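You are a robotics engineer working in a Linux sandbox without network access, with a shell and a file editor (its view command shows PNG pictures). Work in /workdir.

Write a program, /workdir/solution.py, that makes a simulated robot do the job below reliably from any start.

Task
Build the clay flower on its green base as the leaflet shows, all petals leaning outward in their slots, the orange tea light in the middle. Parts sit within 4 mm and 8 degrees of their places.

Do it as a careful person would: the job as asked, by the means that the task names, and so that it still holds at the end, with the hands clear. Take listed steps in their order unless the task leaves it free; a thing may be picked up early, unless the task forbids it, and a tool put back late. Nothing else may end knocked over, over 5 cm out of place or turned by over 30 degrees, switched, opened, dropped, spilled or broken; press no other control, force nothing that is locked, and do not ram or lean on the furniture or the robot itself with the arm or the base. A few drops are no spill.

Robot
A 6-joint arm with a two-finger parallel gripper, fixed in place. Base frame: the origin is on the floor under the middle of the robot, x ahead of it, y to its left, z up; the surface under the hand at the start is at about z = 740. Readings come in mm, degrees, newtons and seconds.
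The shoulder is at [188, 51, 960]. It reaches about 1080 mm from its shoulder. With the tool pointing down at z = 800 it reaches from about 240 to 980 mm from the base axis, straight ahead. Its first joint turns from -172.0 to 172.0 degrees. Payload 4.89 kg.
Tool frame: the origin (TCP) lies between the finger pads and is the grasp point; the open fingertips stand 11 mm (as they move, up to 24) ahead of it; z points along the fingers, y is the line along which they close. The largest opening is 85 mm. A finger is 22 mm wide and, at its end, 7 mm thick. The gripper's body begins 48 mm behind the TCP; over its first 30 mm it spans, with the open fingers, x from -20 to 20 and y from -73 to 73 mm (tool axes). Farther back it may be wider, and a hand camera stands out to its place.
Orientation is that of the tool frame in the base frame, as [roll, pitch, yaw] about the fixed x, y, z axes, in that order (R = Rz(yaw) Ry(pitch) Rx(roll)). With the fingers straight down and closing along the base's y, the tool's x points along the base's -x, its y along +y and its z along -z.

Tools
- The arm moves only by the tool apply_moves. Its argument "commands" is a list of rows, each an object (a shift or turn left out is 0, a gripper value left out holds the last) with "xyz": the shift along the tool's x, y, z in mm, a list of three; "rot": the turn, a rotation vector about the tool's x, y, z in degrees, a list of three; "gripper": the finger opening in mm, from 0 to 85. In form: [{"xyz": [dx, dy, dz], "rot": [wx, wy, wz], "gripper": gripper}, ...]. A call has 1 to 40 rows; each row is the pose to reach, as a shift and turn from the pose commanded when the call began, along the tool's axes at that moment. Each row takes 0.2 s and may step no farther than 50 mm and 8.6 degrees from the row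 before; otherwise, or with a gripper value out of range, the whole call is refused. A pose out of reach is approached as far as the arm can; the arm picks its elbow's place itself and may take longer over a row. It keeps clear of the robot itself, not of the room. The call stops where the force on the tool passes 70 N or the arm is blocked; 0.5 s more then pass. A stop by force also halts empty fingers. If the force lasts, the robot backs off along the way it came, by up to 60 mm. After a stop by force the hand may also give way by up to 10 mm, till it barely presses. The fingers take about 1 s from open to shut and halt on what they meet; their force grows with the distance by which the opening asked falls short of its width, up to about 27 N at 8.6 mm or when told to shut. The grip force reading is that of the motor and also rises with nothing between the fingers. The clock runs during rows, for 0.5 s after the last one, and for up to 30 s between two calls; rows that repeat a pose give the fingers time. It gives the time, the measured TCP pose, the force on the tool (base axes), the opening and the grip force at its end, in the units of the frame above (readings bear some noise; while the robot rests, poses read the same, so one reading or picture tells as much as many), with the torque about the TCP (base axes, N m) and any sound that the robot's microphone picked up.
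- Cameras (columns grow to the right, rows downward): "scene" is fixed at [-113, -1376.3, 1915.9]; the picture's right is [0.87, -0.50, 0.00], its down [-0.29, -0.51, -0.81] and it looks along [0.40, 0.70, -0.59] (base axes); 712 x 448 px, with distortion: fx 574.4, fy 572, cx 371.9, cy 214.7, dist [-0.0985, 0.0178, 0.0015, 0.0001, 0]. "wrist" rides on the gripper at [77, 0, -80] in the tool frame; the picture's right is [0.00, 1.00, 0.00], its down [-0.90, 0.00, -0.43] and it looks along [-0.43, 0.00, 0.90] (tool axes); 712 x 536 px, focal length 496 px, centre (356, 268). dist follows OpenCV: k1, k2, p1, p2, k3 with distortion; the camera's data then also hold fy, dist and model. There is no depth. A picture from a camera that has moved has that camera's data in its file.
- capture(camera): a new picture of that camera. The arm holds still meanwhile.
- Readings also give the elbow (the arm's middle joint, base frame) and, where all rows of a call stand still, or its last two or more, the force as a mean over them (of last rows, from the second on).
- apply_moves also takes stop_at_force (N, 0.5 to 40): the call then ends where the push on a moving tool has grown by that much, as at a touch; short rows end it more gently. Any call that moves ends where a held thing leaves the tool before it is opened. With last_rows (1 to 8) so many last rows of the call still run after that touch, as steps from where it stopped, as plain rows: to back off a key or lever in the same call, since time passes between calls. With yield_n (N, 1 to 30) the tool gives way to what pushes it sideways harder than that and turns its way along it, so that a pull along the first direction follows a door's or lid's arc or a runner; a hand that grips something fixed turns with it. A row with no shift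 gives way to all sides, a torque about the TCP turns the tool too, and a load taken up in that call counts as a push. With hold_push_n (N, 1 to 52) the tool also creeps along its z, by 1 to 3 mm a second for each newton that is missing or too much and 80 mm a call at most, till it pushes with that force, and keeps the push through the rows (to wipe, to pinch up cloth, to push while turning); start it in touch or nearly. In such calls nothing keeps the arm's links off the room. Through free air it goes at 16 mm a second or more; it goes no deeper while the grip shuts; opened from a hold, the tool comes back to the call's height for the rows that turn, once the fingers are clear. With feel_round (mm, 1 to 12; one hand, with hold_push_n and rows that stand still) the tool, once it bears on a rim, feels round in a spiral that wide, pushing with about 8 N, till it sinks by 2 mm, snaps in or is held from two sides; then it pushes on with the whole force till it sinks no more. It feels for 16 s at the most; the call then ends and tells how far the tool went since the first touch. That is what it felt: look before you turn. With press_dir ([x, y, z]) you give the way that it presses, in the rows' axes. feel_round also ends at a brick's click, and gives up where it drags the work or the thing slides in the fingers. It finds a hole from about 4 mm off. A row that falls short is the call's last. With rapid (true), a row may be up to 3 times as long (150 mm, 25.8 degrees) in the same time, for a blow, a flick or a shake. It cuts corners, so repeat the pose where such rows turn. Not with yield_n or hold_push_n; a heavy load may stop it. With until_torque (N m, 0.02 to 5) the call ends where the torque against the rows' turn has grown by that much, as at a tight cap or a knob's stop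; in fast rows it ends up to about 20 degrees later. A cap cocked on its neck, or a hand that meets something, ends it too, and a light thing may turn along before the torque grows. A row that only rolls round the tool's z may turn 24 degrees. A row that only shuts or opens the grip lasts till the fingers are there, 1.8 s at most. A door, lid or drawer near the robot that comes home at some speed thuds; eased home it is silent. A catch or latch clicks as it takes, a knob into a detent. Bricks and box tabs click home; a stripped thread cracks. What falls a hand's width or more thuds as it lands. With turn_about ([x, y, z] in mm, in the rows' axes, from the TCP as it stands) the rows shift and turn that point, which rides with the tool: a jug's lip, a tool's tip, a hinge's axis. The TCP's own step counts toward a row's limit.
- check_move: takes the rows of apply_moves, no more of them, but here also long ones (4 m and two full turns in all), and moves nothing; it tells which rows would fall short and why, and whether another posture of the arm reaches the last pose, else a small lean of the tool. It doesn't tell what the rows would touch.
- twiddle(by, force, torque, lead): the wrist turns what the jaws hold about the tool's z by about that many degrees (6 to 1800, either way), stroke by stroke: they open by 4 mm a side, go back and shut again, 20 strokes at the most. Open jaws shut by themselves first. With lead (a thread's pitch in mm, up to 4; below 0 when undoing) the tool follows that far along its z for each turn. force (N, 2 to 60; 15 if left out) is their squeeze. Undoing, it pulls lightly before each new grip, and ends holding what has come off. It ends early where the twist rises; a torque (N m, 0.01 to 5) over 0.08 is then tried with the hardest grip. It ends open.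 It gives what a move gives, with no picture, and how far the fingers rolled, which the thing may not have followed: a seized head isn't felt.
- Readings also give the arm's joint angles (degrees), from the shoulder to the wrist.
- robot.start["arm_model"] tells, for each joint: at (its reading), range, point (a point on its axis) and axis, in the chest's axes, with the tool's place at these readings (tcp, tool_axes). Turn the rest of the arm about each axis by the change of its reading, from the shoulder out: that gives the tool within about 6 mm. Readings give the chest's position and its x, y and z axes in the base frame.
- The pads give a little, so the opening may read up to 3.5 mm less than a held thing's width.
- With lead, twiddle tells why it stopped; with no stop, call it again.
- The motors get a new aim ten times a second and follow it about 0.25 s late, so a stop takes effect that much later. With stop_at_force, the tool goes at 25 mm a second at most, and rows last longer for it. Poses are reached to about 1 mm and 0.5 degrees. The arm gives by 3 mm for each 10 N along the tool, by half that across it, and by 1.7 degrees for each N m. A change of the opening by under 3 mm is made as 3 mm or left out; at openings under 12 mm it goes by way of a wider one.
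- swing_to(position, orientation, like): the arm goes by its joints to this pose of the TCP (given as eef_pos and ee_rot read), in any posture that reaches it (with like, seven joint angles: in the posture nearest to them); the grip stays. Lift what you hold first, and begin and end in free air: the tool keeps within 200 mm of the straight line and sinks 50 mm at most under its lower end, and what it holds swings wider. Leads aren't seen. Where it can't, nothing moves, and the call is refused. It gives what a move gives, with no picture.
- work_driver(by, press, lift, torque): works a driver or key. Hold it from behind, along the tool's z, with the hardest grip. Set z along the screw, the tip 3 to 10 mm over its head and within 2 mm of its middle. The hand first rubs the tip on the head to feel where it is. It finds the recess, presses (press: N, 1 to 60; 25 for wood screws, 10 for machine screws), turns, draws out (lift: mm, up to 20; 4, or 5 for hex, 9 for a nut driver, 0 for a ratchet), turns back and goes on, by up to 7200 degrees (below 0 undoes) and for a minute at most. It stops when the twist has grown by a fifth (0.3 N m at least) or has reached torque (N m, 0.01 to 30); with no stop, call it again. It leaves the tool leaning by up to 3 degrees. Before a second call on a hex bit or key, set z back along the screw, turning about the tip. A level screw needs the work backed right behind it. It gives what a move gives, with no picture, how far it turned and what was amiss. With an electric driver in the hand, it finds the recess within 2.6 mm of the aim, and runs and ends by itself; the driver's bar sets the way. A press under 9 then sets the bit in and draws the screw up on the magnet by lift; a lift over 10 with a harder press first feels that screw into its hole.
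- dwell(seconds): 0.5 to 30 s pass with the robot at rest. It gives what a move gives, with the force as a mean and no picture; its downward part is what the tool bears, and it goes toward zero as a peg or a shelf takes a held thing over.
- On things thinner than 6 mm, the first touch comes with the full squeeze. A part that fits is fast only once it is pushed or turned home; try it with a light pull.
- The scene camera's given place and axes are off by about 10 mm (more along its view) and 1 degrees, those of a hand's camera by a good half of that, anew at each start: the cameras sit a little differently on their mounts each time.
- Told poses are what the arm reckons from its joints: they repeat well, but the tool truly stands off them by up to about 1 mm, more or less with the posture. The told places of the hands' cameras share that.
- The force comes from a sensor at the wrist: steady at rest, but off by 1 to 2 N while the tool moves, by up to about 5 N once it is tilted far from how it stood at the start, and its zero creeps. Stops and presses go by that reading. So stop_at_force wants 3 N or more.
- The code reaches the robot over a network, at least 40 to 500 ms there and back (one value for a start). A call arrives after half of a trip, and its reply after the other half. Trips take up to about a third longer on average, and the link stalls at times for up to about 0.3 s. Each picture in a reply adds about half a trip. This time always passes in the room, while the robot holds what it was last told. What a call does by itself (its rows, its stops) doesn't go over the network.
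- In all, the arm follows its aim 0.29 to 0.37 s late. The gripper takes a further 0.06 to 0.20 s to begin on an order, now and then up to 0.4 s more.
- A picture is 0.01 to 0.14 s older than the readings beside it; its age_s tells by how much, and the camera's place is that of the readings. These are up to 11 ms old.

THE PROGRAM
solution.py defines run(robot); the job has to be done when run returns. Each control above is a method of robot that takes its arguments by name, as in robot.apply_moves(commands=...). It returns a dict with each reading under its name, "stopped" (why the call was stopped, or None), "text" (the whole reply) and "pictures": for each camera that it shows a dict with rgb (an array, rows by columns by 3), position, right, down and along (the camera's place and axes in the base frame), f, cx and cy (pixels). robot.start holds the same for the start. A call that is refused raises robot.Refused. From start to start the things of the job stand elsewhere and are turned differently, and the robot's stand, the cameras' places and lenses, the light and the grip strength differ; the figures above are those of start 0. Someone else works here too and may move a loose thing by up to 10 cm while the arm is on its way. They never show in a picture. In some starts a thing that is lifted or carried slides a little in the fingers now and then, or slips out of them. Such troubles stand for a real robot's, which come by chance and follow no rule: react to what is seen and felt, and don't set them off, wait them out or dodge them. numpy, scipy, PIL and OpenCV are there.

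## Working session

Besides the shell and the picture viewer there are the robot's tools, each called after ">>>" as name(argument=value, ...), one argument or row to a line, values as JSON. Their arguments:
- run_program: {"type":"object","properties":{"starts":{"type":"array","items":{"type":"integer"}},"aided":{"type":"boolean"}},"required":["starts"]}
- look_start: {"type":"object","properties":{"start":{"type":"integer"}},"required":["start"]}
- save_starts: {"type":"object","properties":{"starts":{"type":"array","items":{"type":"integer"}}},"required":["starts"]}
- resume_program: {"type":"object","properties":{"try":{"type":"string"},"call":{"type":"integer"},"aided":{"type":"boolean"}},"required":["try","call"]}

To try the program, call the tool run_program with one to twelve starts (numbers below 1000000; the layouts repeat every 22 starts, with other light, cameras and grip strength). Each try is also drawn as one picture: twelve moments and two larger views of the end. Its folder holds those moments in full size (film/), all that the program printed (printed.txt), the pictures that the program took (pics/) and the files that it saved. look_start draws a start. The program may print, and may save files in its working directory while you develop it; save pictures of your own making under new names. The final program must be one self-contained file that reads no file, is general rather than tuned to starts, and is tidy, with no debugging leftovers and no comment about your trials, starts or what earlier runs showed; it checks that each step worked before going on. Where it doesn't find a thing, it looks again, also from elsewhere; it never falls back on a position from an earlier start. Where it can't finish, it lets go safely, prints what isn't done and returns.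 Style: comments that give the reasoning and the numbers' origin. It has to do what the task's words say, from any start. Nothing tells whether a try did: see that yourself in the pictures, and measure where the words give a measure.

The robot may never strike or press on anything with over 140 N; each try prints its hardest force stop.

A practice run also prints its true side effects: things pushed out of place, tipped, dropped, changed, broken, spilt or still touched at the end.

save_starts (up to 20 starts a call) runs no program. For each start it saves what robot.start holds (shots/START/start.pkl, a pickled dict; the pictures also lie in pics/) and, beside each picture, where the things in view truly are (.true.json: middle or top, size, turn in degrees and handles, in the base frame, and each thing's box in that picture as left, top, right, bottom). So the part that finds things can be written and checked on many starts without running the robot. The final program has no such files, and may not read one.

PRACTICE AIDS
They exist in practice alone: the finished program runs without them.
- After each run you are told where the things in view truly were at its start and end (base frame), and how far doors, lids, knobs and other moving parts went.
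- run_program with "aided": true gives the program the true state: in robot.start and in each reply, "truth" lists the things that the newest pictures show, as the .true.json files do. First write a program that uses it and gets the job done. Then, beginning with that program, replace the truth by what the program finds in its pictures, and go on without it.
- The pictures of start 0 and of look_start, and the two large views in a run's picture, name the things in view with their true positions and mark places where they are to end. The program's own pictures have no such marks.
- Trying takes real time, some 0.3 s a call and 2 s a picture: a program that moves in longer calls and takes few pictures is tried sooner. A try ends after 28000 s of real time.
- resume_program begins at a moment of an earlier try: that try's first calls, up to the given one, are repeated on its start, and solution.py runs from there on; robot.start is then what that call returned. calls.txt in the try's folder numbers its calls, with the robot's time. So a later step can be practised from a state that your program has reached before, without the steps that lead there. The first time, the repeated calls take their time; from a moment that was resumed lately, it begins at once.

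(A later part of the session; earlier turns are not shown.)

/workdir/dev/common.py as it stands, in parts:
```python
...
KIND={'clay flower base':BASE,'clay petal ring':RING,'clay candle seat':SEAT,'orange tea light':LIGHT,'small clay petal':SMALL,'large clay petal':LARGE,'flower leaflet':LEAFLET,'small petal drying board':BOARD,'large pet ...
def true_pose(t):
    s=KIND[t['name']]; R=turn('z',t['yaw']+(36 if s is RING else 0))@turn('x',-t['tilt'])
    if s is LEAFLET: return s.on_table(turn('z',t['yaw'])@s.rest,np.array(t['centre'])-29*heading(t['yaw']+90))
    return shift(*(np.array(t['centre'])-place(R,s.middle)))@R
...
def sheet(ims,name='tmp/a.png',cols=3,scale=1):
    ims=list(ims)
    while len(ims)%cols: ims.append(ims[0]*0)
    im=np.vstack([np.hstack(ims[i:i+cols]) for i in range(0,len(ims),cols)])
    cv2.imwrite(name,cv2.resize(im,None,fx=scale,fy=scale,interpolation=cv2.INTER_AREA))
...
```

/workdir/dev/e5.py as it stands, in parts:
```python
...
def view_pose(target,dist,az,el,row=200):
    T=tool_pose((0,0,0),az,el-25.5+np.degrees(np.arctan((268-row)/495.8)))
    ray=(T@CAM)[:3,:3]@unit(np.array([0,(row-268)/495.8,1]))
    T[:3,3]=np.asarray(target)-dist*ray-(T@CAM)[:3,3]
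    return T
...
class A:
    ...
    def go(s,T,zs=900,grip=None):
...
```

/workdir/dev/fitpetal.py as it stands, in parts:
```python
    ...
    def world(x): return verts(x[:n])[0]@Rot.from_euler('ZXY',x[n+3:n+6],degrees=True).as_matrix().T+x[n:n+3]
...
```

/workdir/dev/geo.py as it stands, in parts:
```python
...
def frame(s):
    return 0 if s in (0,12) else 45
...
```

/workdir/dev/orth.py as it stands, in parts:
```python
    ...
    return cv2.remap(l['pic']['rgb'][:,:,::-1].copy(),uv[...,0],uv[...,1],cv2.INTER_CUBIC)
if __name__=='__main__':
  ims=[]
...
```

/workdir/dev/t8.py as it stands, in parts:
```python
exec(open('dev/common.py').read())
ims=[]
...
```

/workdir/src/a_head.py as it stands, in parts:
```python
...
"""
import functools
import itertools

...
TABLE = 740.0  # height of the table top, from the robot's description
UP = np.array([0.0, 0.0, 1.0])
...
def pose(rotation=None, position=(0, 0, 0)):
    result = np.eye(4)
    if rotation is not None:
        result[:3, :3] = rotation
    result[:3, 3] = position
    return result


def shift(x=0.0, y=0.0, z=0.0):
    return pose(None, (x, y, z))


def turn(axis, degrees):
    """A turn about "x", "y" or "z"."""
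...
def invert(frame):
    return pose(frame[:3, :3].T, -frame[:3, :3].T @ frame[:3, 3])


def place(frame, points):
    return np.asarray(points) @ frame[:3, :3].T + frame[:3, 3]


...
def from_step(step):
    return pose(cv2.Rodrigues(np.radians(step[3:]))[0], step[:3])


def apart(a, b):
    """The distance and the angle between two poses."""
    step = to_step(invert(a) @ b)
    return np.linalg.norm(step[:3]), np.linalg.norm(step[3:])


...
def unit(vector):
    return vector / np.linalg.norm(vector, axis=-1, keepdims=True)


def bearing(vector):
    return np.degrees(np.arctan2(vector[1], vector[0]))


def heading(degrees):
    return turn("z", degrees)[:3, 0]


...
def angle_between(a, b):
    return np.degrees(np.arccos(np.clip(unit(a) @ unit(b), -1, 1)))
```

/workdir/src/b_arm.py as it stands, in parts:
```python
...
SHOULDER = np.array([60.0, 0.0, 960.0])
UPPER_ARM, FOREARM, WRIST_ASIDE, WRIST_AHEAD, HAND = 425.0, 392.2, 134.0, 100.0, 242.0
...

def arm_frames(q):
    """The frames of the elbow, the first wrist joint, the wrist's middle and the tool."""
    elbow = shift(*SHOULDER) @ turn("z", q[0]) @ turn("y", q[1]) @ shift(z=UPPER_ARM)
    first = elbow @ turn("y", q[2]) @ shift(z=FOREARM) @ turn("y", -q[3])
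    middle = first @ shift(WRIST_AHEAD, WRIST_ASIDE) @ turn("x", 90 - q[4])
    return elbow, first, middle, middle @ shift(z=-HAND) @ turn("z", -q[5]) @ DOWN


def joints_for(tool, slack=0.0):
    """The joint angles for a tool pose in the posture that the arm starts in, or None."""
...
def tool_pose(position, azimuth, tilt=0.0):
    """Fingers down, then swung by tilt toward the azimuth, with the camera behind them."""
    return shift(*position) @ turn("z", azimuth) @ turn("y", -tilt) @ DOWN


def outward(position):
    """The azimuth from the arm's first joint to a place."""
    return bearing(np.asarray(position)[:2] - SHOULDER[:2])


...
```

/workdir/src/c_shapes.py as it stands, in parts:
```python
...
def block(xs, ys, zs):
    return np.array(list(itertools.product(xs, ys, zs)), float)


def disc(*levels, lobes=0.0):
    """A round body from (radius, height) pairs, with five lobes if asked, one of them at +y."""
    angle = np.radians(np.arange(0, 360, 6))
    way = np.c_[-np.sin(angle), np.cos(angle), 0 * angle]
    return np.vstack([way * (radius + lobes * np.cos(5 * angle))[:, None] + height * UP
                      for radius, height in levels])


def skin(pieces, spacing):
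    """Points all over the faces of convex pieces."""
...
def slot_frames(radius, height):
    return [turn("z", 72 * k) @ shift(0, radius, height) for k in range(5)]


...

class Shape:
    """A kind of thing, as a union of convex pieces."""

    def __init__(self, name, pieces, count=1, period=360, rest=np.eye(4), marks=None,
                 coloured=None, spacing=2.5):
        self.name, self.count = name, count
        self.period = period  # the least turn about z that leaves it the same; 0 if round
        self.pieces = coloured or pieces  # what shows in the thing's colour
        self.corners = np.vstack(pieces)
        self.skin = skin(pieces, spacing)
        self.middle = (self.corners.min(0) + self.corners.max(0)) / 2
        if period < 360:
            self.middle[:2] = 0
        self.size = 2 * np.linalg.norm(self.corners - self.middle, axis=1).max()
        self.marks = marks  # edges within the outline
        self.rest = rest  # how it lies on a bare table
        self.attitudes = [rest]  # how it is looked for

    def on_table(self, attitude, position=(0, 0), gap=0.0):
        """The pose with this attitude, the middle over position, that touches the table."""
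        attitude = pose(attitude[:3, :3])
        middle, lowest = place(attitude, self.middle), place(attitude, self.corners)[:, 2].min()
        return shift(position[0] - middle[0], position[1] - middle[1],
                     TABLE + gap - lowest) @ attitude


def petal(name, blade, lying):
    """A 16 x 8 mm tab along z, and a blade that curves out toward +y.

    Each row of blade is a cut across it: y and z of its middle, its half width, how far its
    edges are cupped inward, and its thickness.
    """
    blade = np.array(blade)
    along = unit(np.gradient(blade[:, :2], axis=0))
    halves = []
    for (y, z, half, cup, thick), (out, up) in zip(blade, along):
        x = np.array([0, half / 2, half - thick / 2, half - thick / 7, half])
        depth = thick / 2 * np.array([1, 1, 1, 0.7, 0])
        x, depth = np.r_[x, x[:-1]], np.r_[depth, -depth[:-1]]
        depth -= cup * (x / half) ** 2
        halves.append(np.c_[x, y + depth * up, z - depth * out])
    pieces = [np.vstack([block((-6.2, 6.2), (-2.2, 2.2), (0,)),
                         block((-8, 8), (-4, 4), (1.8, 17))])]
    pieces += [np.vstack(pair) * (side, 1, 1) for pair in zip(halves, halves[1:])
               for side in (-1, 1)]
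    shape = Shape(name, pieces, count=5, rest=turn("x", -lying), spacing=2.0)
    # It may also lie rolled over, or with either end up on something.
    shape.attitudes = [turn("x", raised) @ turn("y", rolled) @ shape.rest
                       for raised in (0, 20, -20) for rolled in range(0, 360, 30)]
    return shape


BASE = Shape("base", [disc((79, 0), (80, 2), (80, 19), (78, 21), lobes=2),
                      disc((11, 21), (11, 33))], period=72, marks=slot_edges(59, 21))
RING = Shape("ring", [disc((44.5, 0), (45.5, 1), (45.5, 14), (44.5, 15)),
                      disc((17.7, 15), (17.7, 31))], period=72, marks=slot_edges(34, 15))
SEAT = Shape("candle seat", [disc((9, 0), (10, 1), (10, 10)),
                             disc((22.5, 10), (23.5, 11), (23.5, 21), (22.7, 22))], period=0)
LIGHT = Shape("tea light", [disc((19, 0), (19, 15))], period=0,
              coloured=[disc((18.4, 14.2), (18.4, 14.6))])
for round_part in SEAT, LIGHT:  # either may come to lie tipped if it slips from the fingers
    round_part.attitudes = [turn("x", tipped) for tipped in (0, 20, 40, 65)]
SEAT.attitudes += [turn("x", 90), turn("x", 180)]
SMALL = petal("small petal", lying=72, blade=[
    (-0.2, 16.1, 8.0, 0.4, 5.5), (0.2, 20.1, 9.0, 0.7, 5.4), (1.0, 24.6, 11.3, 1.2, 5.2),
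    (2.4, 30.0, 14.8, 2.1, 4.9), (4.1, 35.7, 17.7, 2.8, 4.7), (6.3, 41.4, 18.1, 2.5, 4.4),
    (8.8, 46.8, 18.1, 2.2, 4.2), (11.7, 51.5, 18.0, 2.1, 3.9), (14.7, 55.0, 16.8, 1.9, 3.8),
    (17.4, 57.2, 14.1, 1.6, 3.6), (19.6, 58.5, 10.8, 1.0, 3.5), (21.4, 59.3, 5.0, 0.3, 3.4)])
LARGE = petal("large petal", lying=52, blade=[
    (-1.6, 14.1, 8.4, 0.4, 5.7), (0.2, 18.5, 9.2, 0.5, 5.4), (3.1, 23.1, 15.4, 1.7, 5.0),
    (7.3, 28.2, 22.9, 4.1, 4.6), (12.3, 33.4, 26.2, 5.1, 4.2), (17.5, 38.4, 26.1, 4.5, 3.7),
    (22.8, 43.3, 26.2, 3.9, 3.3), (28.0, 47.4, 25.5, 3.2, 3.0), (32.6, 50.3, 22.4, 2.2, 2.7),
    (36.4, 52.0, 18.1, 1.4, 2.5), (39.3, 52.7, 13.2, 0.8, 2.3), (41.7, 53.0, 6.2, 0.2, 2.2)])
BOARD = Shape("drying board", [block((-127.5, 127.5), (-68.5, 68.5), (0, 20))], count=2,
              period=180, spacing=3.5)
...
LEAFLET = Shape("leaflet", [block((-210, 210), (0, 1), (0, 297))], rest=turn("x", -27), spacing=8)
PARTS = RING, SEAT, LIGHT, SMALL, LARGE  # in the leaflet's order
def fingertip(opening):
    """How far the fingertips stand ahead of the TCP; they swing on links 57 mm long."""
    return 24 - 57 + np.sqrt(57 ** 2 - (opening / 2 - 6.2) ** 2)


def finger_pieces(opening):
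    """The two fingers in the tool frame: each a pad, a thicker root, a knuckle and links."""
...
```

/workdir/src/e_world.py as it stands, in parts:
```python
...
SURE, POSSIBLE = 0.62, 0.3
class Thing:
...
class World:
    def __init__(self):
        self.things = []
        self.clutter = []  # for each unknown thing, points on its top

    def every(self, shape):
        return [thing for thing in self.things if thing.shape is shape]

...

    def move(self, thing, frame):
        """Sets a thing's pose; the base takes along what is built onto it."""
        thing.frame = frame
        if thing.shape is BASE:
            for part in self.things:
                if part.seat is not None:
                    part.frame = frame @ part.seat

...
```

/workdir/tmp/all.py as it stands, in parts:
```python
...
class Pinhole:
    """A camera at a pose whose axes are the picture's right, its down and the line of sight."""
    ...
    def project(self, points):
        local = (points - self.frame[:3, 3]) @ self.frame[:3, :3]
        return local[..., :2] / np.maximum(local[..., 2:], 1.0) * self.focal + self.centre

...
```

View /workdir/tmp/a.png

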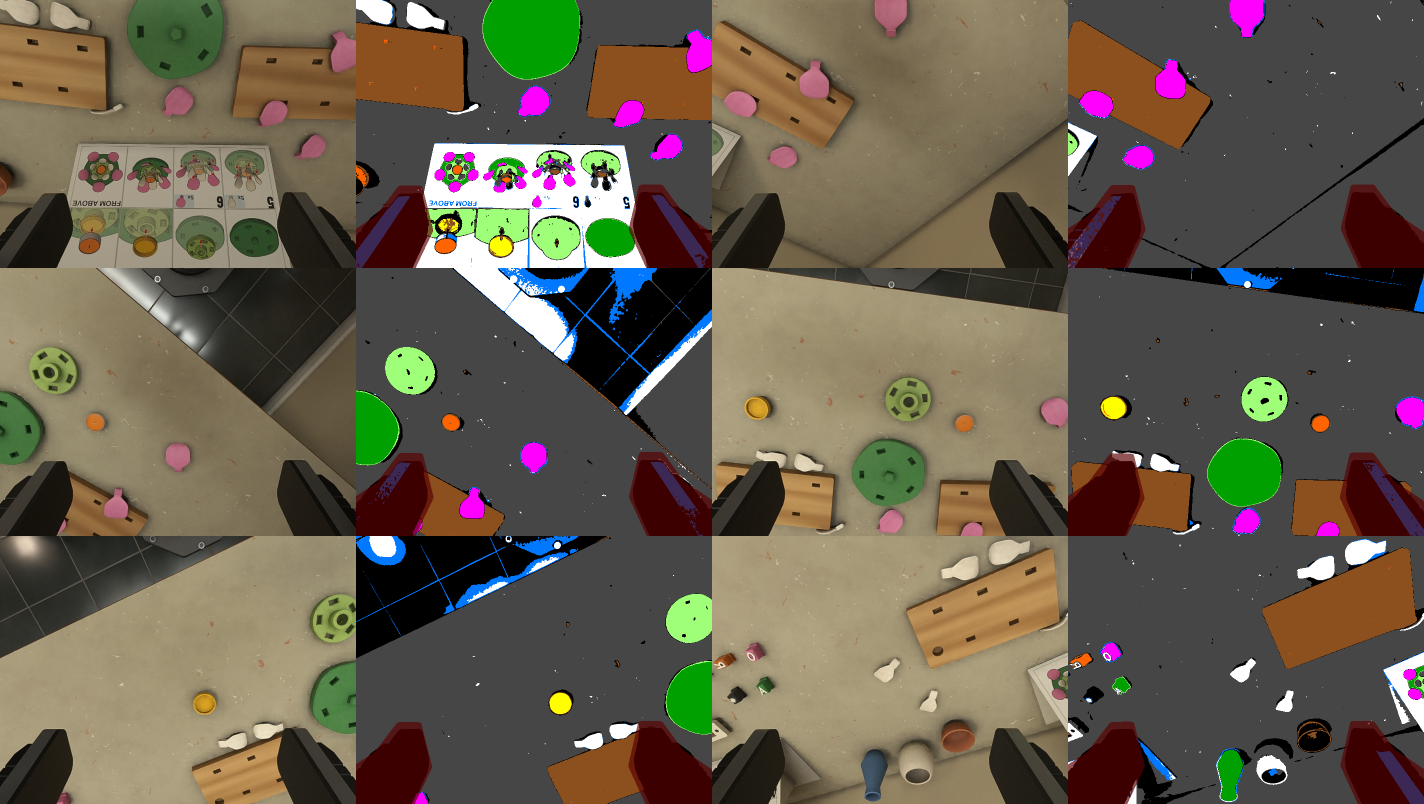

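```bash
cd /workdir; python3 - <<'E'
import re
p='src/c_shapes.py'; s=open(p).read()
s=s.replace('''        self.attitudes = [rest]  # how it is looked for
''','''        self.attitudes = [rest]  # how it is looked for
        self.pinches = []  # how it can be taken
''')
s=s.replace('''class Shape:
    """A kind of thing, as a union of convex pieces."""
''','''# Two opposite points of a part, how far the fingertips may reach down past them, and a toll:
# 0 for a grip that is true enough to build with, more for one that only serves to move the part.
Pinch = collections.namedtuple("Pinch", "one other bite toll")


def diameters(radius, height, bite, toll=0.0):
    return [Pinch(height * UP - radius * heading(angle), height * UP + radius * heading(angle),
                  bite, toll) for angle in range(0, 180, 15)]


class Shape:
    """A kind of thing, as a union of convex pieces."""
''')
s=s.replace('''                       for raised in (0, 20, -20) for rolled in range(0, 360, 30)]
    return shape
''','''                       for raised in (0, 20, -20) for rolled in range(0, 360, 30)]
    rim = np.array([half[4] for half in halves])
    widest, mirror = (rim[5] + rim[6]) / 2, np.array([-1, 1, 1])
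    pairs = [(widest * mirror, widest, 0.0),  # across the blade, which leaves the tab free
             ((-8, 0, 9), (8, 0, 9), 0.5), ((0, -4, 9), (0, 4, 9), 0.7),  # the tab, both ways
             ((0, 0, 0), rim[-1] * (0, 1, 1), 1.0)]  # from end to end
    for side in 1, mirror:  # aslant, and by the faces of the blade
        pairs += [(rim[4] * mirror * side, rim[8] * side, 1.0),
                  (mirror * side * (7, 0, 1), rim[9] * side, 1.2),
                  (halves[5][1] * side, halves[5][6] * side, 1.2)]
    shape.pinches = [Pinch(np.array(a), np.array(b), 10, toll) for a, b, toll in pairs]
    return shape
''')
s=s.replace('''SEAT.attitudes += [turn("x", 90), turn("x", 180)]
''','''SEAT.attitudes += [turn("x", 90), turn("x", 180)]
# The bites keep the fingertips 1.5 mm or more over the ring's disc and the seat's rim.
RING.pinches = diameters(17.7, 27, 10)
SEAT.pinches = diameters(23.5, 20, 9) + diameters(10, 3, 10, toll=0.5)
LIGHT.pinches = diameters(19, 14, 6) + diameters(19, 4, 8, toll=0.5)
''')
open(p,'w').write(s)
p='src/a_head.py'; s=open(p).read()
s=s.replace("import functools\n","import collections\nimport copy\nimport functools\n")
open(p,'w').write(s)
p='src/b_arm.py'; s=open(p).read()
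s=s.replace('''

def arm_frames(q):''','''CAMERA = shift(77, 0, -80) @ turn("y", -25.5) @ turn("z", 90)  # in the tool frame
WIDE = 85  # the largest opening


def arm_frames(q):''')
s=s.replace('''def outward(position):''','''def view_pose(target, distance, azimuth, slant):
    """The tool pose from which the camera sees a target, slanted from upright toward azimuth.

    The target is put 7 degrees off the picture's middle, away from the fingers.
    """
    camera = tool_pose(target, azimuth, slant) @ turn("z", 90) @ shift(z=-distance)
    return camera @ turn("x", -7) @ invert(CAMERA)


def outward(position):''')
open(p,'w').write(s)
E
cat > src/f_space.py <<'E'


# ---------------------------------------------------------------- free space

class Stuck(Exception):
    """The job can't go on."""


@functools.cache
def hand_skin(opening):
    """Points on the fingers and, 6 mm larger than life, on the rest of the hand."""
    bulk = [disc((44, -72), (51, -100), (51, -190)),  # body and flange
            block((-26, 26), (-79, 79), (-106, -58)),  # linkage
            block((-60, -30), (-24, 24), (-125, -75)),  # plug
            block((30, 102), (-21, 21), (-128, -70))]  # camera
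    return np.vstack([skin(finger_pieces(opening), 3), skin(bulk, 6)])


def arm_skin(q):
    """Points on the undersides of balls that hold the wrist's joints and the forearm."""
    elbow, first, middle, _ = arm_frames(q)
    centres = np.vstack([place(first, block((0, 70, 140), (WRIST_ASIDE,), (0,))),
                         place(first, block((0,), (0, 70), (0,))), middle[:3, 3],
                         np.linspace(first[:3, 3], elbow[:3, 3], 6)[1:4]])
    return (centres[:, None] + BALL).reshape(-1, 3)


BALL = disc((68, 0), (59, -34), (34, -59))[::3]


class Space:
    """A map of heights over the table, in cells of 1 mm.

    The hand only comes to things from straight above, so a pose whose points all lie over the
    map can be reached and left without touching anything.
    """
    CORNER, SIZE = np.array([-700, -1400]), np.array([2100, 2800])

    def __init__(self, world, margin, without=None):
        self.fence = world.fence
        self.heights = np.full(self.SIZE, TABLE, np.float32)
        for thing in world.things:
            if thing is not without:
                self.cover(place(thing.frame, thing.shape.skin),
                           margin + (8 if thing.shape is LEAFLET else 0))
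        for points in world.clutter:
            self.cover(points, margin + 5)

    def cells(self, points, border=0):
        return np.clip((points[:, :2] - self.CORNER + 0.5).astype(int), border,
                       self.SIZE - 1 - border)

    def cover(self, points, margin):
        cells = self.cells(points, margin)
        low, high = cells.min(0) - margin, cells.max(0) + margin + 1
        patch = np.zeros(high - low, np.float32)
        np.maximum.at(patch, tuple((cells - low).T), points[:, 2])
        kernel = cv2.getStructuringElement(cv2.MORPH_ELLIPSE, (2 * margin + 1,) * 2)
        window = self.heights[low[0]:high[0], low[1]:high[1]]
        np.maximum(window, cv2.dilate(patch, kernel), out=window)

    def clearance(self, points):
        return (points[:, 2] - self.heights[tuple(self.cells(points).T)]).min()

    def joints(self, tool):
        """The joint angles for a pose that is within reach and within the fence, or None."""
        wrist = place(tool, (0, 0, -HAND))
        return joints_for(tool) if np.all(self.fence @ np.r_[wrist[:2], 1] < 0) else None

    def room(self, tool, opening, load=None):
        """How far the arm, the hand and its load (points in the tool frame) could sink."""
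        q = self.joints(tool)
        if q is None:
            return -np.inf
        points = hand_skin(round(opening))
        points = points if load is None else np.vstack([points, load])
        return min(self.clearance(place(tool, points)), self.clearance(arm_skin(q)))

    def lifted(self, tool, level):
        """A pose raised to a level at least, and drawn in or out as far as the arm needs."""
        raised = shift(z=max(0, level - tool[2, 3])) @ tool
        way = heading(outward(tool[:3, 3]))
        for pull in sorted(range(-250, 150, 5), key=abs):
            if self.joints(shift(*way * pull) @ raised) is not None:
                return shift(*way * pull) @ raised
        return raised

    def route(self, start, joints, goal, opening, load):
        """The lowest way up, across and down that passes 40 mm over everything.

        Across, the joints turn evenly, so the hand never winds through the end of their ranges.
        """
        turned = joints_for(goal, slack=2) - joints
        sweep = [arm_frames(joints + turned * share)[3]
                 for share in np.linspace(0, 1, int(abs(turned).max() / 1.5) + 2)[1:-1]]
        for level in TABLE + np.arange(40, 520, 20):
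            across = [self.lifted(tool, level) for tool in [start] + sweep + [goal]]
            if all(self.room(tool, opening, load) > 40 for tool in across[::-1]):
                up, down = ([self.lifted(end, z) for z in np.arange(end[2, 3], level, 15)[1:]]
                            for end in (start, goal))
                return up + across[:1], across[1:], down[::-1] + [goal]
        raise Stuck("there is no free way for the hand")

    def viewpoints(self, target, distance, side=0, opening=WIDE, load=None):
        """Two poses with free sight of a target, from some 40 degrees apart if it can be."""
        options = []
        for swing, slant in itertools.product(range(-150, 151, 30), range(-30, 61, 15)):
            tool = view_pose(target, distance, outward(target) + swing, slant)
            sight = place(tool, CAMERA[:3, 3]) - target
            if self.room(tool, opening, load) > 25:
                ray = target + np.linspace(0.2, 1, 40)[:, None] * sight
                hidden = self.clearance(ray) < 0
                options.append((((swing - side) / 100) ** 2 + (slant / 45) ** 2 + 9 * hidden,
                                sight, tool))
        pair = min(itertools.combinations(options, 2), default=options, key=lambda pair: (
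            pair[0][0] + pair[1][0] + (max(0, 40 - angle_between(pair[0][1], pair[1][1])) / 10) ** 2))
        return [tool for _, _, tool in pair]
E
cat > src/g_plan.py <<'E'


# ---------------------------------------------------------------- planning grips

# tool is the pose in which the fingers shut, and held the part's pose in the tool frame then.
Grip = collections.namedtuple("Grip", "cost pinch tool held width opening")
LEAST_BITE = 2.5  # mm by which the fingertips must pass the pinched points
GAP = 1.5  # mm kept under the fingertips; the arm is true to about 1 mm
RELEASE = 7  # mm by which the fingers open in the flower, where the next petal stands close


def lean(tool):
    return angle_between(tool[:3, 2], -UP)


def strain(tool):
    """A cost for a pose: the hand is best upright, with the camera on top and facing away."""
    facing = angle_between(-tool[:2, 0], heading(outward(tool[:3, 3]))[:2])
    return (lean(tool) / 65) ** 2 + (facing / 300) ** 2 + 0.4 * max(0, -tool[2, 0])


def breadth(points):
    """Twice the distance from the hand's middle of the farthest point that faces a pad."""
    return 2 * abs(points[(abs(points[:, 0]) < 12) & (points[:, 2] < 0), 1]).max(initial=0)


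def grips(shape, frame, space, pinches):
    """All the ways to take a part as it lies that keep the hand clear of everything else."""
    points = place(frame, shape.skin[::2])
    for pinch, side, tilt in itertools.product(pinches, (1, -1), range(-60, 61, 5)):
        ends = place(frame, [pinch.one, pinch.other])
        width, across = np.linalg.norm(ends[1] - ends[0]), side * unit(ends[1] - ends[0])
        if abs(across[2]) > 0.8:
            continue
        down = unit(across * across[2] - UP)
        tool = pose(np.c_[np.cross(across, down), across, down], ends.mean(0)) @ turn("y", tilt)
        # The pads' lowest corners go under the pinched points, as deep as there is room.
        upward = unit(tool[2, :3] * (1, 0, 1))
        corner = np.array([-11 * np.clip(2.5 * upward[0], -1, 1), 0, fingertip(width)])
        tool = tool @ shift(*-(corner + pinch.bite * upward))
        shut_room = space.room(tool, width)
        if shut_room < GAP + LEAST_BITE - pinch.bite:
            continue
        for spare in 20, 10:
            opening = min(width + spare, WIDE)
            lack = max(0, GAP - min(shut_room, space.room(tool, opening))) / (upward @ tool[2, :3])
            bite = pinch.bite - lack
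            if bite < LEAST_BITE:
                continue
            raised = tool @ shift(*upward * lack)
            # The open fingers must pass the part on their way down, and shut on the right spot.
            local = place(invert(raised @ shift(z=fingertip(width))), points)
            passed = np.vstack([local - tool[2, :3] * height for height in range(0, 60, 6)])
            if (breadth(local) < width + 5 and breadth(passed) < opening - 5
                    and space.joints(raised) is not None):
                cost = pinch.toll + strain(raised) + (lack / 5) ** 2 + 4 / bite ** 2 + 4 / spare
                yield Grip(cost, pinch, raised, invert(raised) @ frame, width, opening)
                break


def plan_building(world, part, seats):
    """Ways to put a part straight onto one of the seats, as (cost, grip, seat), the best first."""
    pinches = [pinch for pinch in part.shape.pinches if pinch.toll == 0]
    tight, roomy = (Space(world, margin, without=part) for margin in (2, 5))
    plans = []
    for grip in grips(part.shape, part.frame, tight, pinches):
        cramped = roomy.room(grip.tool, grip.opening) < 0
        tools = [(seat @ invert(grip.held), seat) for seat in seats]
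        # Of the many turns that suit a round part, the easiest few will do.
        for tool, seat in sorted(tools, key=lambda pair: strain(pair[0]))[:5]:
            if min(tight.room(tool, grip.width + more) for more in (0, RELEASE)) > 0.5:
                close = roomy.room(tool, grip.width + RELEASE) < 0
                plans.append((grip.cost + strain(tool) + 0.5 * cramped + 0.3 * close, grip, seat))
    return sorted(plans, key=lambda plan: plan[0])


def ways_down(shape, grip):
    """Attitudes in which a part could be let go on the table, as (cost, attitude, height).

    Where the hand can't lean far enough to lay it down at rest, it is left to tip the last bit.
    """
    tool = shape.rest @ invert(grip.held)
    axis = unit(np.cross(tool[:3, 2], -UP) + 1e-9)
    for short in np.arange(0, min(lean(tool), 85) + 1, 5):
        attitude = from_step(np.r_[0, 0, 0, axis * short]) @ shape.rest
        released = shape.on_table(attitude) @ invert(grip.held)
        lowest = min(place(released, hand_skin(round(opening)))[:, 2].min()
                     for opening in (grip.width, grip.opening))
        height = max(0, TABLE + GAP - lowest)
        if height < 8 and lean(released) < 63:  # any higher and it would be dropped
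            yield (short / 35) ** 2 + height / 5, attitude, height


def free_spots(world, space, near):
    """Places of bare table well within reach, the nearest first."""
    spots = block(range(0, 900, 30), range(-900, 900, 30), (TABLE,))
    radius = np.linalg.norm((spots - SHOULDER)[:, :2], axis=1)
    known = np.all(np.c_[spots[:, :2], np.ones(len(spots))] @ world.tabletop.T < -20, axis=1)
    spots = spots[known & (radius > 380) & (radius < 780)]
    around = disc(*((reach, 0) for reach in range(0, 65, 8)))
    spots = [spot for spot in spots if space.clearance(spot + around) >= 0]
    return sorted(spots, key=lambda spot: np.linalg.norm(spot - near))


def place_to_rest(world, space, shape, grip, attitude, height, spots):
    """A tool pose that lets a part go where it is easy to take for building, or None."""
    pinches = [pinch for pinch in shape.pinches if pinch.toll == 0][:1]
    for spot in spots[:40:3]:
        tools = [(shape.on_table(turn("z", angle) @ attitude, spot, height) @ invert(grip.held),
                  shape.on_table(turn("z", angle) @ shape.rest, spot)) for angle in range(0, 360, 30)]
        for tool, rest in sorted(tools, key=lambda pair: strain(pair[0])):
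            if (space.room(tool, grip.opening) > 0
                    and space.room(tool @ shift(z=-30), grip.opening) > 0
                    and any(lean(again.tool) > 45 for again in grips(shape, rest, space, pinches))):
                return tool
    return None


def plan_moving(world, part, used):
    """A grip and a pose to let go in that leave a part lying better, or None.

    A pinch that has been used on this part before, and so didn't help, costs more.
    """
    tight, roomy = (Space(world, margin, without=part) for margin in (2, 5))
    options = []
    for grip in grips(part.shape, part.frame, tight, part.shape.pinches):
        cost = grip.cost + used[id(grip.pinch)] + 0.5 * (roomy.room(grip.tool, grip.opening) < 0)
        options += [(cost + more, grip, attitude, height)
                    for more, attitude, height in ways_down(part.shape, grip)]
    spots = free_spots(world, roomy, part.middle)
    for _, grip, attitude, height in sorted(options, key=lambda option: option[0])[:20]:
        tool = place_to_rest(world, roomy, part.shape, grip, attitude, height, spots)
        if tool is not None:
            return grip, tool
    return None
E
python3 - <<'E'
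p='/workdir/src/e_world.py'; s=open(p).read()
s=s.replace('''        self.clutter = []  # for each unknown thing, points on its top
''','''        self.clutter = []  # for each unknown thing, points on its top
        # Half planes a x + b y + c < 0: where the table is known to be, and where the wrist may go.
        self.tabletop = self.fence = np.zeros((0, 3))
''')
s+='''
    def mark_out(self):
        """Fences the room, whose walls don't show well, by the things that stand in it.

        Walls stood 220 mm or more from the things of the job and from the leaflet's foot, and
        the wrist is 60 mm in radius. So it may go 140 mm beyond them.
        """
        points = np.vstack([place(thing.frame, thing.shape.corners) for thing in self.things
                            if thing.score > SURE])
        points = points[points[:, 2] < TABLE + 40, :2]
        hull = ConvexHull(points)
        self.tabletop = hull.equations
        points = np.vstack([points[hull.vertices], disc((300, 0))[::5, :2]])
        self.fence = ConvexHull((points[:, None] + disc((140, 0))[::5, :2]).reshape(-1, 2)).equations
        for leaflet in self.every(LEAFLET):  # it stands along the back wall
            back = heading(bearing(leaflet.frame[:3, 0]) + 90)[:2]
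            self.fence = np.vstack([self.fence, np.r_[back, -back @ leaflet.frame[:2, 3] - 140]])

    def seats(self, shape):
        """The poses in which the next part of a kind may sit in the flower."""
        base = self.every(BASE)[0].frame
        if shape is RING:  # keyed to the peg, with its slots between the base's
            return [base @ shift(z=21) @ turn("z", angle) for angle in range(36, 360, 72)]
        if shape in (SEAT, LIGHT):
            height = 42 if shape is SEAT else 57.5
            return [base @ shift(z=height) @ turn("z", angle) for angle in range(0, 360, 30)]
        slots = ([self.built(RING)[0].frame @ slot for slot in slot_frames(34, 0)] if shape is SMALL
                 else [base @ slot for slot in slot_frames(59, 7)])
        return [slot for slot in slots
                if all(apart(slot, petal.frame)[0] > 15 for petal in self.built(shape))]
'''
s=s.replace('''    def move(self, thing, frame):''','''    def built(self, shape):
        return [thing for thing in self.every(shape) if thing.seat is not None]

    def move(self, thing, frame):''')
open(p,'w').write(s)
E
cat > dev/p1.py <<'E'
# planner on the true layouts
exec(open('dev/common.py').read())
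import json
def true_world(s):
    w=World(); T=[]
    for f in glob.glob(f'shots/{s}/pics/*.true.json'):
        for t in json.load(open(f))['things']:
            if t['name'] in KIND and not any(u['name']==t['name'] and np.linalg.norm(np.subtract(u['centre'],t['centre']))<8 for u in T): T.append(t)
    for t in T:
        th=Thing(KIND[t['name']],true_pose(t)); th.t=t; w.things.append(th)
    return w
if __name__=='__main__':
    for s in range(22):
        w=true_world(s); print(s,[len(w.every(k)) for k in (BASE,)+PARTS+(BOARD,LEAFLET)])
E
python3 dev/p1.py; python3 - <<'E'
exec(open('/workdir/dev/common.py').read())
print(CAMERA[:3,:3].T)
T=view_pose(np.array([600,0,740.]),300,0,20); c=Pinhole(T@CAMERA,496,(356,268),(536,712)); print(T,c.project(np.array([600,0,740.])))
print(len(hand_skin(56)))
for k in SMALL,LARGE:
    f=k.on_table(k.rest)
    for p in k.pinches: print(k.name,p.one,p.other,place(f,[p.one,p.other])[:,2]-740,np.linalg.norm(p.one-p.other).round(1))
E
```

```text
0 [1, 1, 1, 1, 5, 5, 0, 0]
1 [1, 1, 1, 1, 5, 5, 1, 0]
2 [1, 1, 1, 1, 5, 5, 0, 0]
3 [1, 1, 1, 1, 5, 5, 2, 0]
4 [1, 1, 1, 1, 5, 5, 0, 0]
5 [1, 1, 1, 1, 5, 5, 0, 0]
6 [1, 1, 1, 1, 5, 5, 0, 0]
7 [1, 1, 1, 1, 5, 5, 0, 0]
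8 [1, 1, 1, 1, 5, 5, 0, 0]
9 [1, 1, 1, 1, 5, 5, 1, 0]
10 [1, 1, 1, 1, 5, 5, 0, 0]
11 [1, 1, 1, 1, 5, 5, 1, 0]
12 [1, 1, 1, 1, 5, 5, 0, 0]
13 [1, 1, 1, 1, 5, 5, 1, 0]
14 [1, 1, 1, 1, 5, 5, 1, 0]
15 [1, 1, 1, 1, 5, 5, 2, 0]
16 [1, 1, 1, 1, 5, 5, 0, 0]
17 [1, 1, 1, 1, 5, 5, 1, 0]
18 [1, 1, 1, 1, 5, 5, 0, 0]
19 [1, 1, 1, 1, 5, 5, 1, 0]
20 [1, 1, 1, 1, 5, 5, 1, 0]
21 [1, 1, 1, 1, 5, 5, 0, 0]
[[ 0.    1.    0.  ]
 [-0.9   0.   -0.43]
 [-0.43  0.    0.9 ]]
[[ -1.    -0.     0.03 576.46]
 [ -0.     1.     0.     0.  ]
 [ -0.03   0.    -1.   943.95]
 [  0.     0.     0.     1.  ]] [356.  207.1]
12541
small petal [-18.1    5.43  45.11] [18.1   5.43 45.11] [12.02 12.02] 36.2
small petal [-8  0  9] [8 0 9] [6.03 6.03] 16.0
small petal [ 0 -4  9] [0 4 9] [9.83 2.22] 8.0
small petal [0 0 0] [ 0.   21.28 59.57] [3.25 1.42] 63.3
small petal [-17.7    1.45  36.61] [16.8  13.36 56.34] [13.18  7.96] 41.5
small petal [-7  0  1] [14.1  16.47 58.5 ] [3.56 5.66] 63.4
small petal [ 9.05  7.75 40.79] [ 9.05  3.7  42.5 ] [ 8.48 12.86] 4.4
small petal [17.7   1.45 36.61] [-16.8   13.36  56.34] [13.18  7.96] 41.5
small petal [7 0 1] [-14.1   16.47  58.5 ] [3.56 5.66] 63.4
small petal [-9.05  7.75 40.79] [-9.05  3.7  42.5 ] [ 8.48 12.86] 4.4
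large petal [-26.15  17.34  43.97] [26.15 17.34 43.97] [15.45 15.45] 52.3
large petal [-8  0  9] [8 0 9] [7.58 7.58] 16.0
large petal [ 0 -4  9] [0 4 9] [10.74  4.43] 8.0
large petal [0 0 0] [ 0.   41.68 53.2 ] [2.04 1.96] 67.6
large petal [-26.2    8.69  37.01] [22.4  31.54 52.23] [17.98  9.34] 55.8
large petal [-7  0  1] [18.1  35.93 53.32] [2.66 6.56] 68.2
large petal [13.05 18.   37.87] [13.05 15.46 40.56] [11.18 14.84] 3.7
large petal [26.2   8.69 37.01] [-22.4   31.54  52.23] [17.98  9.34] 55.8
large petal [7 0 1] [-18.1   35.93  53.32] [2.66 6.56] 68.2
large petal [-13.05  18.    37.87] [-13.05  15.46  40.56] [11.18 14.84] 3.7
```

```bash
cd /workdir; cat > dev/p0.py <<'E'
__name__='x'
exec(open('dev/p1.py').read())
for s in range(22):
    w=true_world(s); b=w.every(BASE)[0]; st=pickle.load(open(f'shots/{s}/start.pkl','rb'))
    az=[outward(t.middle)-outward(b.middle) for t in w.things]; r=[np.linalg.norm((t.middle-SHOULDER)[:2]) for t in w.things]
    print(s,b.middle[:2],'az %.0f'%outward(b.middle),'parts az %.0f %.0f r %.0f %.0f'%(min(az),max(az),min(r),max(r)),np.array(st['eef_pos']),np.array(st['joint angles']),st['chest position'])
E
python3 dev/p0.py; sed -n 1,200p dev/e4.py | grep -n -i -A12 "scene" | head -40
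```

```text
0 [678. -95.] az -9 parts az -36 48 r 262 867 [ 332.8 -320.2 1074.4] [-68.1 -12.1   0.  110.8  98.8  90.  -68.1] [-0.1, -0.1, 960.0]
1 [422. 567.] az 57 parts az -40 32 r 461 1003 [ 282.2  481.5 1060.4] [ 50.6   4.    0.   98.  102.   90.   50.5] [-0.1, 0.2, 960.0]
2 [495. 551.] az 52 parts az -35 25 r 466 983 [ 546.9  122.2 1040.8] [ -1.4   0.7   0.  104.4 105.1  90.   -1.4] [-0.1, -0.1, 959.9]
3 [482. 581.] az 54 parts az -33 33 r 521 916 [ 381.7  499.8 1062.1] [ 44.2  12.7   0.   87.7 100.3  90.   44.1] [-0.0, 0.0, 960.0]
4 [358. 613.] az 64 parts az -38 30 r 469 847 [  56.7  537.1 1018.2] [ 75.9   6.4   0.  101.7 108.1  90.   75.9] [0.1, -0.1, 959.9]
5 [355. 626.] az 65 parts az -29 28 r 475 975 [  14.9  448.8 1036.2] [ 78.5  -6.3   0.  111.8 105.4  90.   78.5] [-0.1, -0.0, 960.1]
6 [414. 507.] az 55 parts az -40 37 r 463 996 [ 281.1  332.5 1003.1] [ 36.7 -12.8   0.  122.  109.2  90.   36.7] [0.1, 0.0, 960.0]
7 [477. 545.] az 53 parts az -32 32 r 520 984 [ 441.9  183.5 1077.9] [  7.2 -11.7   0.  110.   98.3  90.    7.3] [-0.0, -0.1, 960.1]
8 [364. 607.] az 63 parts az -71 0 r 473 1028 [ 228.7  590.  1047.2] [ 61.4  15.7   0.   86.  101.7  90.   61.4] [0.0, -0.0, 959.9]
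9 [389. 649.] az 63 parts az -36 29 r 557 1019 [ 427.1  338.5 1001.9] [ 27.2   2.    0.  109.  111.1  90.1  27.2] [-0.0, 0.2, 959.9]
10 [452. 476.] az 51 parts az -52 10 r 486 1062 [ 184.9  556.6 1050.7] [ 63.8   9.7   0.   93.  102.8  90.   63.7] [-0.0, -0.0, 960.0]
11 [695. 219.] az 19 parts az -26 33 r 440 985 [ 409.7  262.3 1072.9] [ 19.   -9.5   0.  109.   99.4  90.   19. ] [-0.1, 0.0, 959.9]
12 [ 596. -380.] az -35 parts az -23 38 r 314 1009 [ 473.2 -378.3 1072.8] [-56.3   7.8   0.   92.   99.9  90.  -56.3] [-0.1, -0.2, 959.9]
13 [484. 625.] az 56 parts az -36 33 r 436 978 [ 343.5  456.3 1038.9] [ 43.7   5.7   0.   99.4 105.1  90.   43.7] [0.0, 0.1, 959.9]
14 [418. 493.] az 54 parts az -40 31 r 502 987 [ 491.1  344.1 1083.8] [24.6  6.4  0.  91.9 98.3 90.  24.5] [-0.0, 0.1, 960.0]
15 [382. 379.] az 50 parts az -38 33 r 497 899 [468.2 410.7 989.9] [ 31.8  13.3   0.   97.9 111.2  90.   31.9] [-0.0, -0.0, 960.0]
16 [343. 578.] az 64 parts az -37 30 r 527 885 [  -9.7  466.6 1021.4] [ 82.   -2.7   0.  110.7 107.8  90.   81.9] [0.0, -0.0, 960.1]
17 [141. 604.] az 82 parts az -53 4 r 559 956 [ 227.5  543.8 1022.6] [ 59.3  10.5   0.   96.3 106.8  90.   59.3] [0.1, -0.0, 960.1]
18 [421. 551.] az 57 parts az -35 31 r 445 973 [ 313.6  457.4 1079. ] [46.1  2.6  0.  96.7 99.1 89.9 46.1] [-0.0, 0.0, 960.1]
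19 [ 580. -148.] az -16 parts az -42 19 r 483 1023 [ 540.9 -200.9 1034.6] [-37.6   3.6   0.  102.4 106.   89.9 -37.5] [-0.0, 0.1, 959.9]
20 [665. 148.] az 14 parts az -34 37 r 378 975 [ 514.5  220.7 1014. ] [ 10.5   2.3   0.  106.8 109.   89.9  10.5] [-0.1, -0.0, 960.1]
21 [272. 473.] az 66 parts az -36 22 r 489 1012 [   7.3  551.  1079.8] [81.4  6.7  0.  92.1 98.8 90.  81.4] [-0.2, -0.0, 960.0]
```

```bash
cd /workdir; python3 - <<'E'
exec(open('dev/common.py').read())
sheet([pickle.load(open(f'shots/{s}/start.pkl','rb'))['pictures']['scene']['rgb'][...,::-1] for s in (8,10,17,21,12,19)],cols=2)
E
```

```text
(no output)
```

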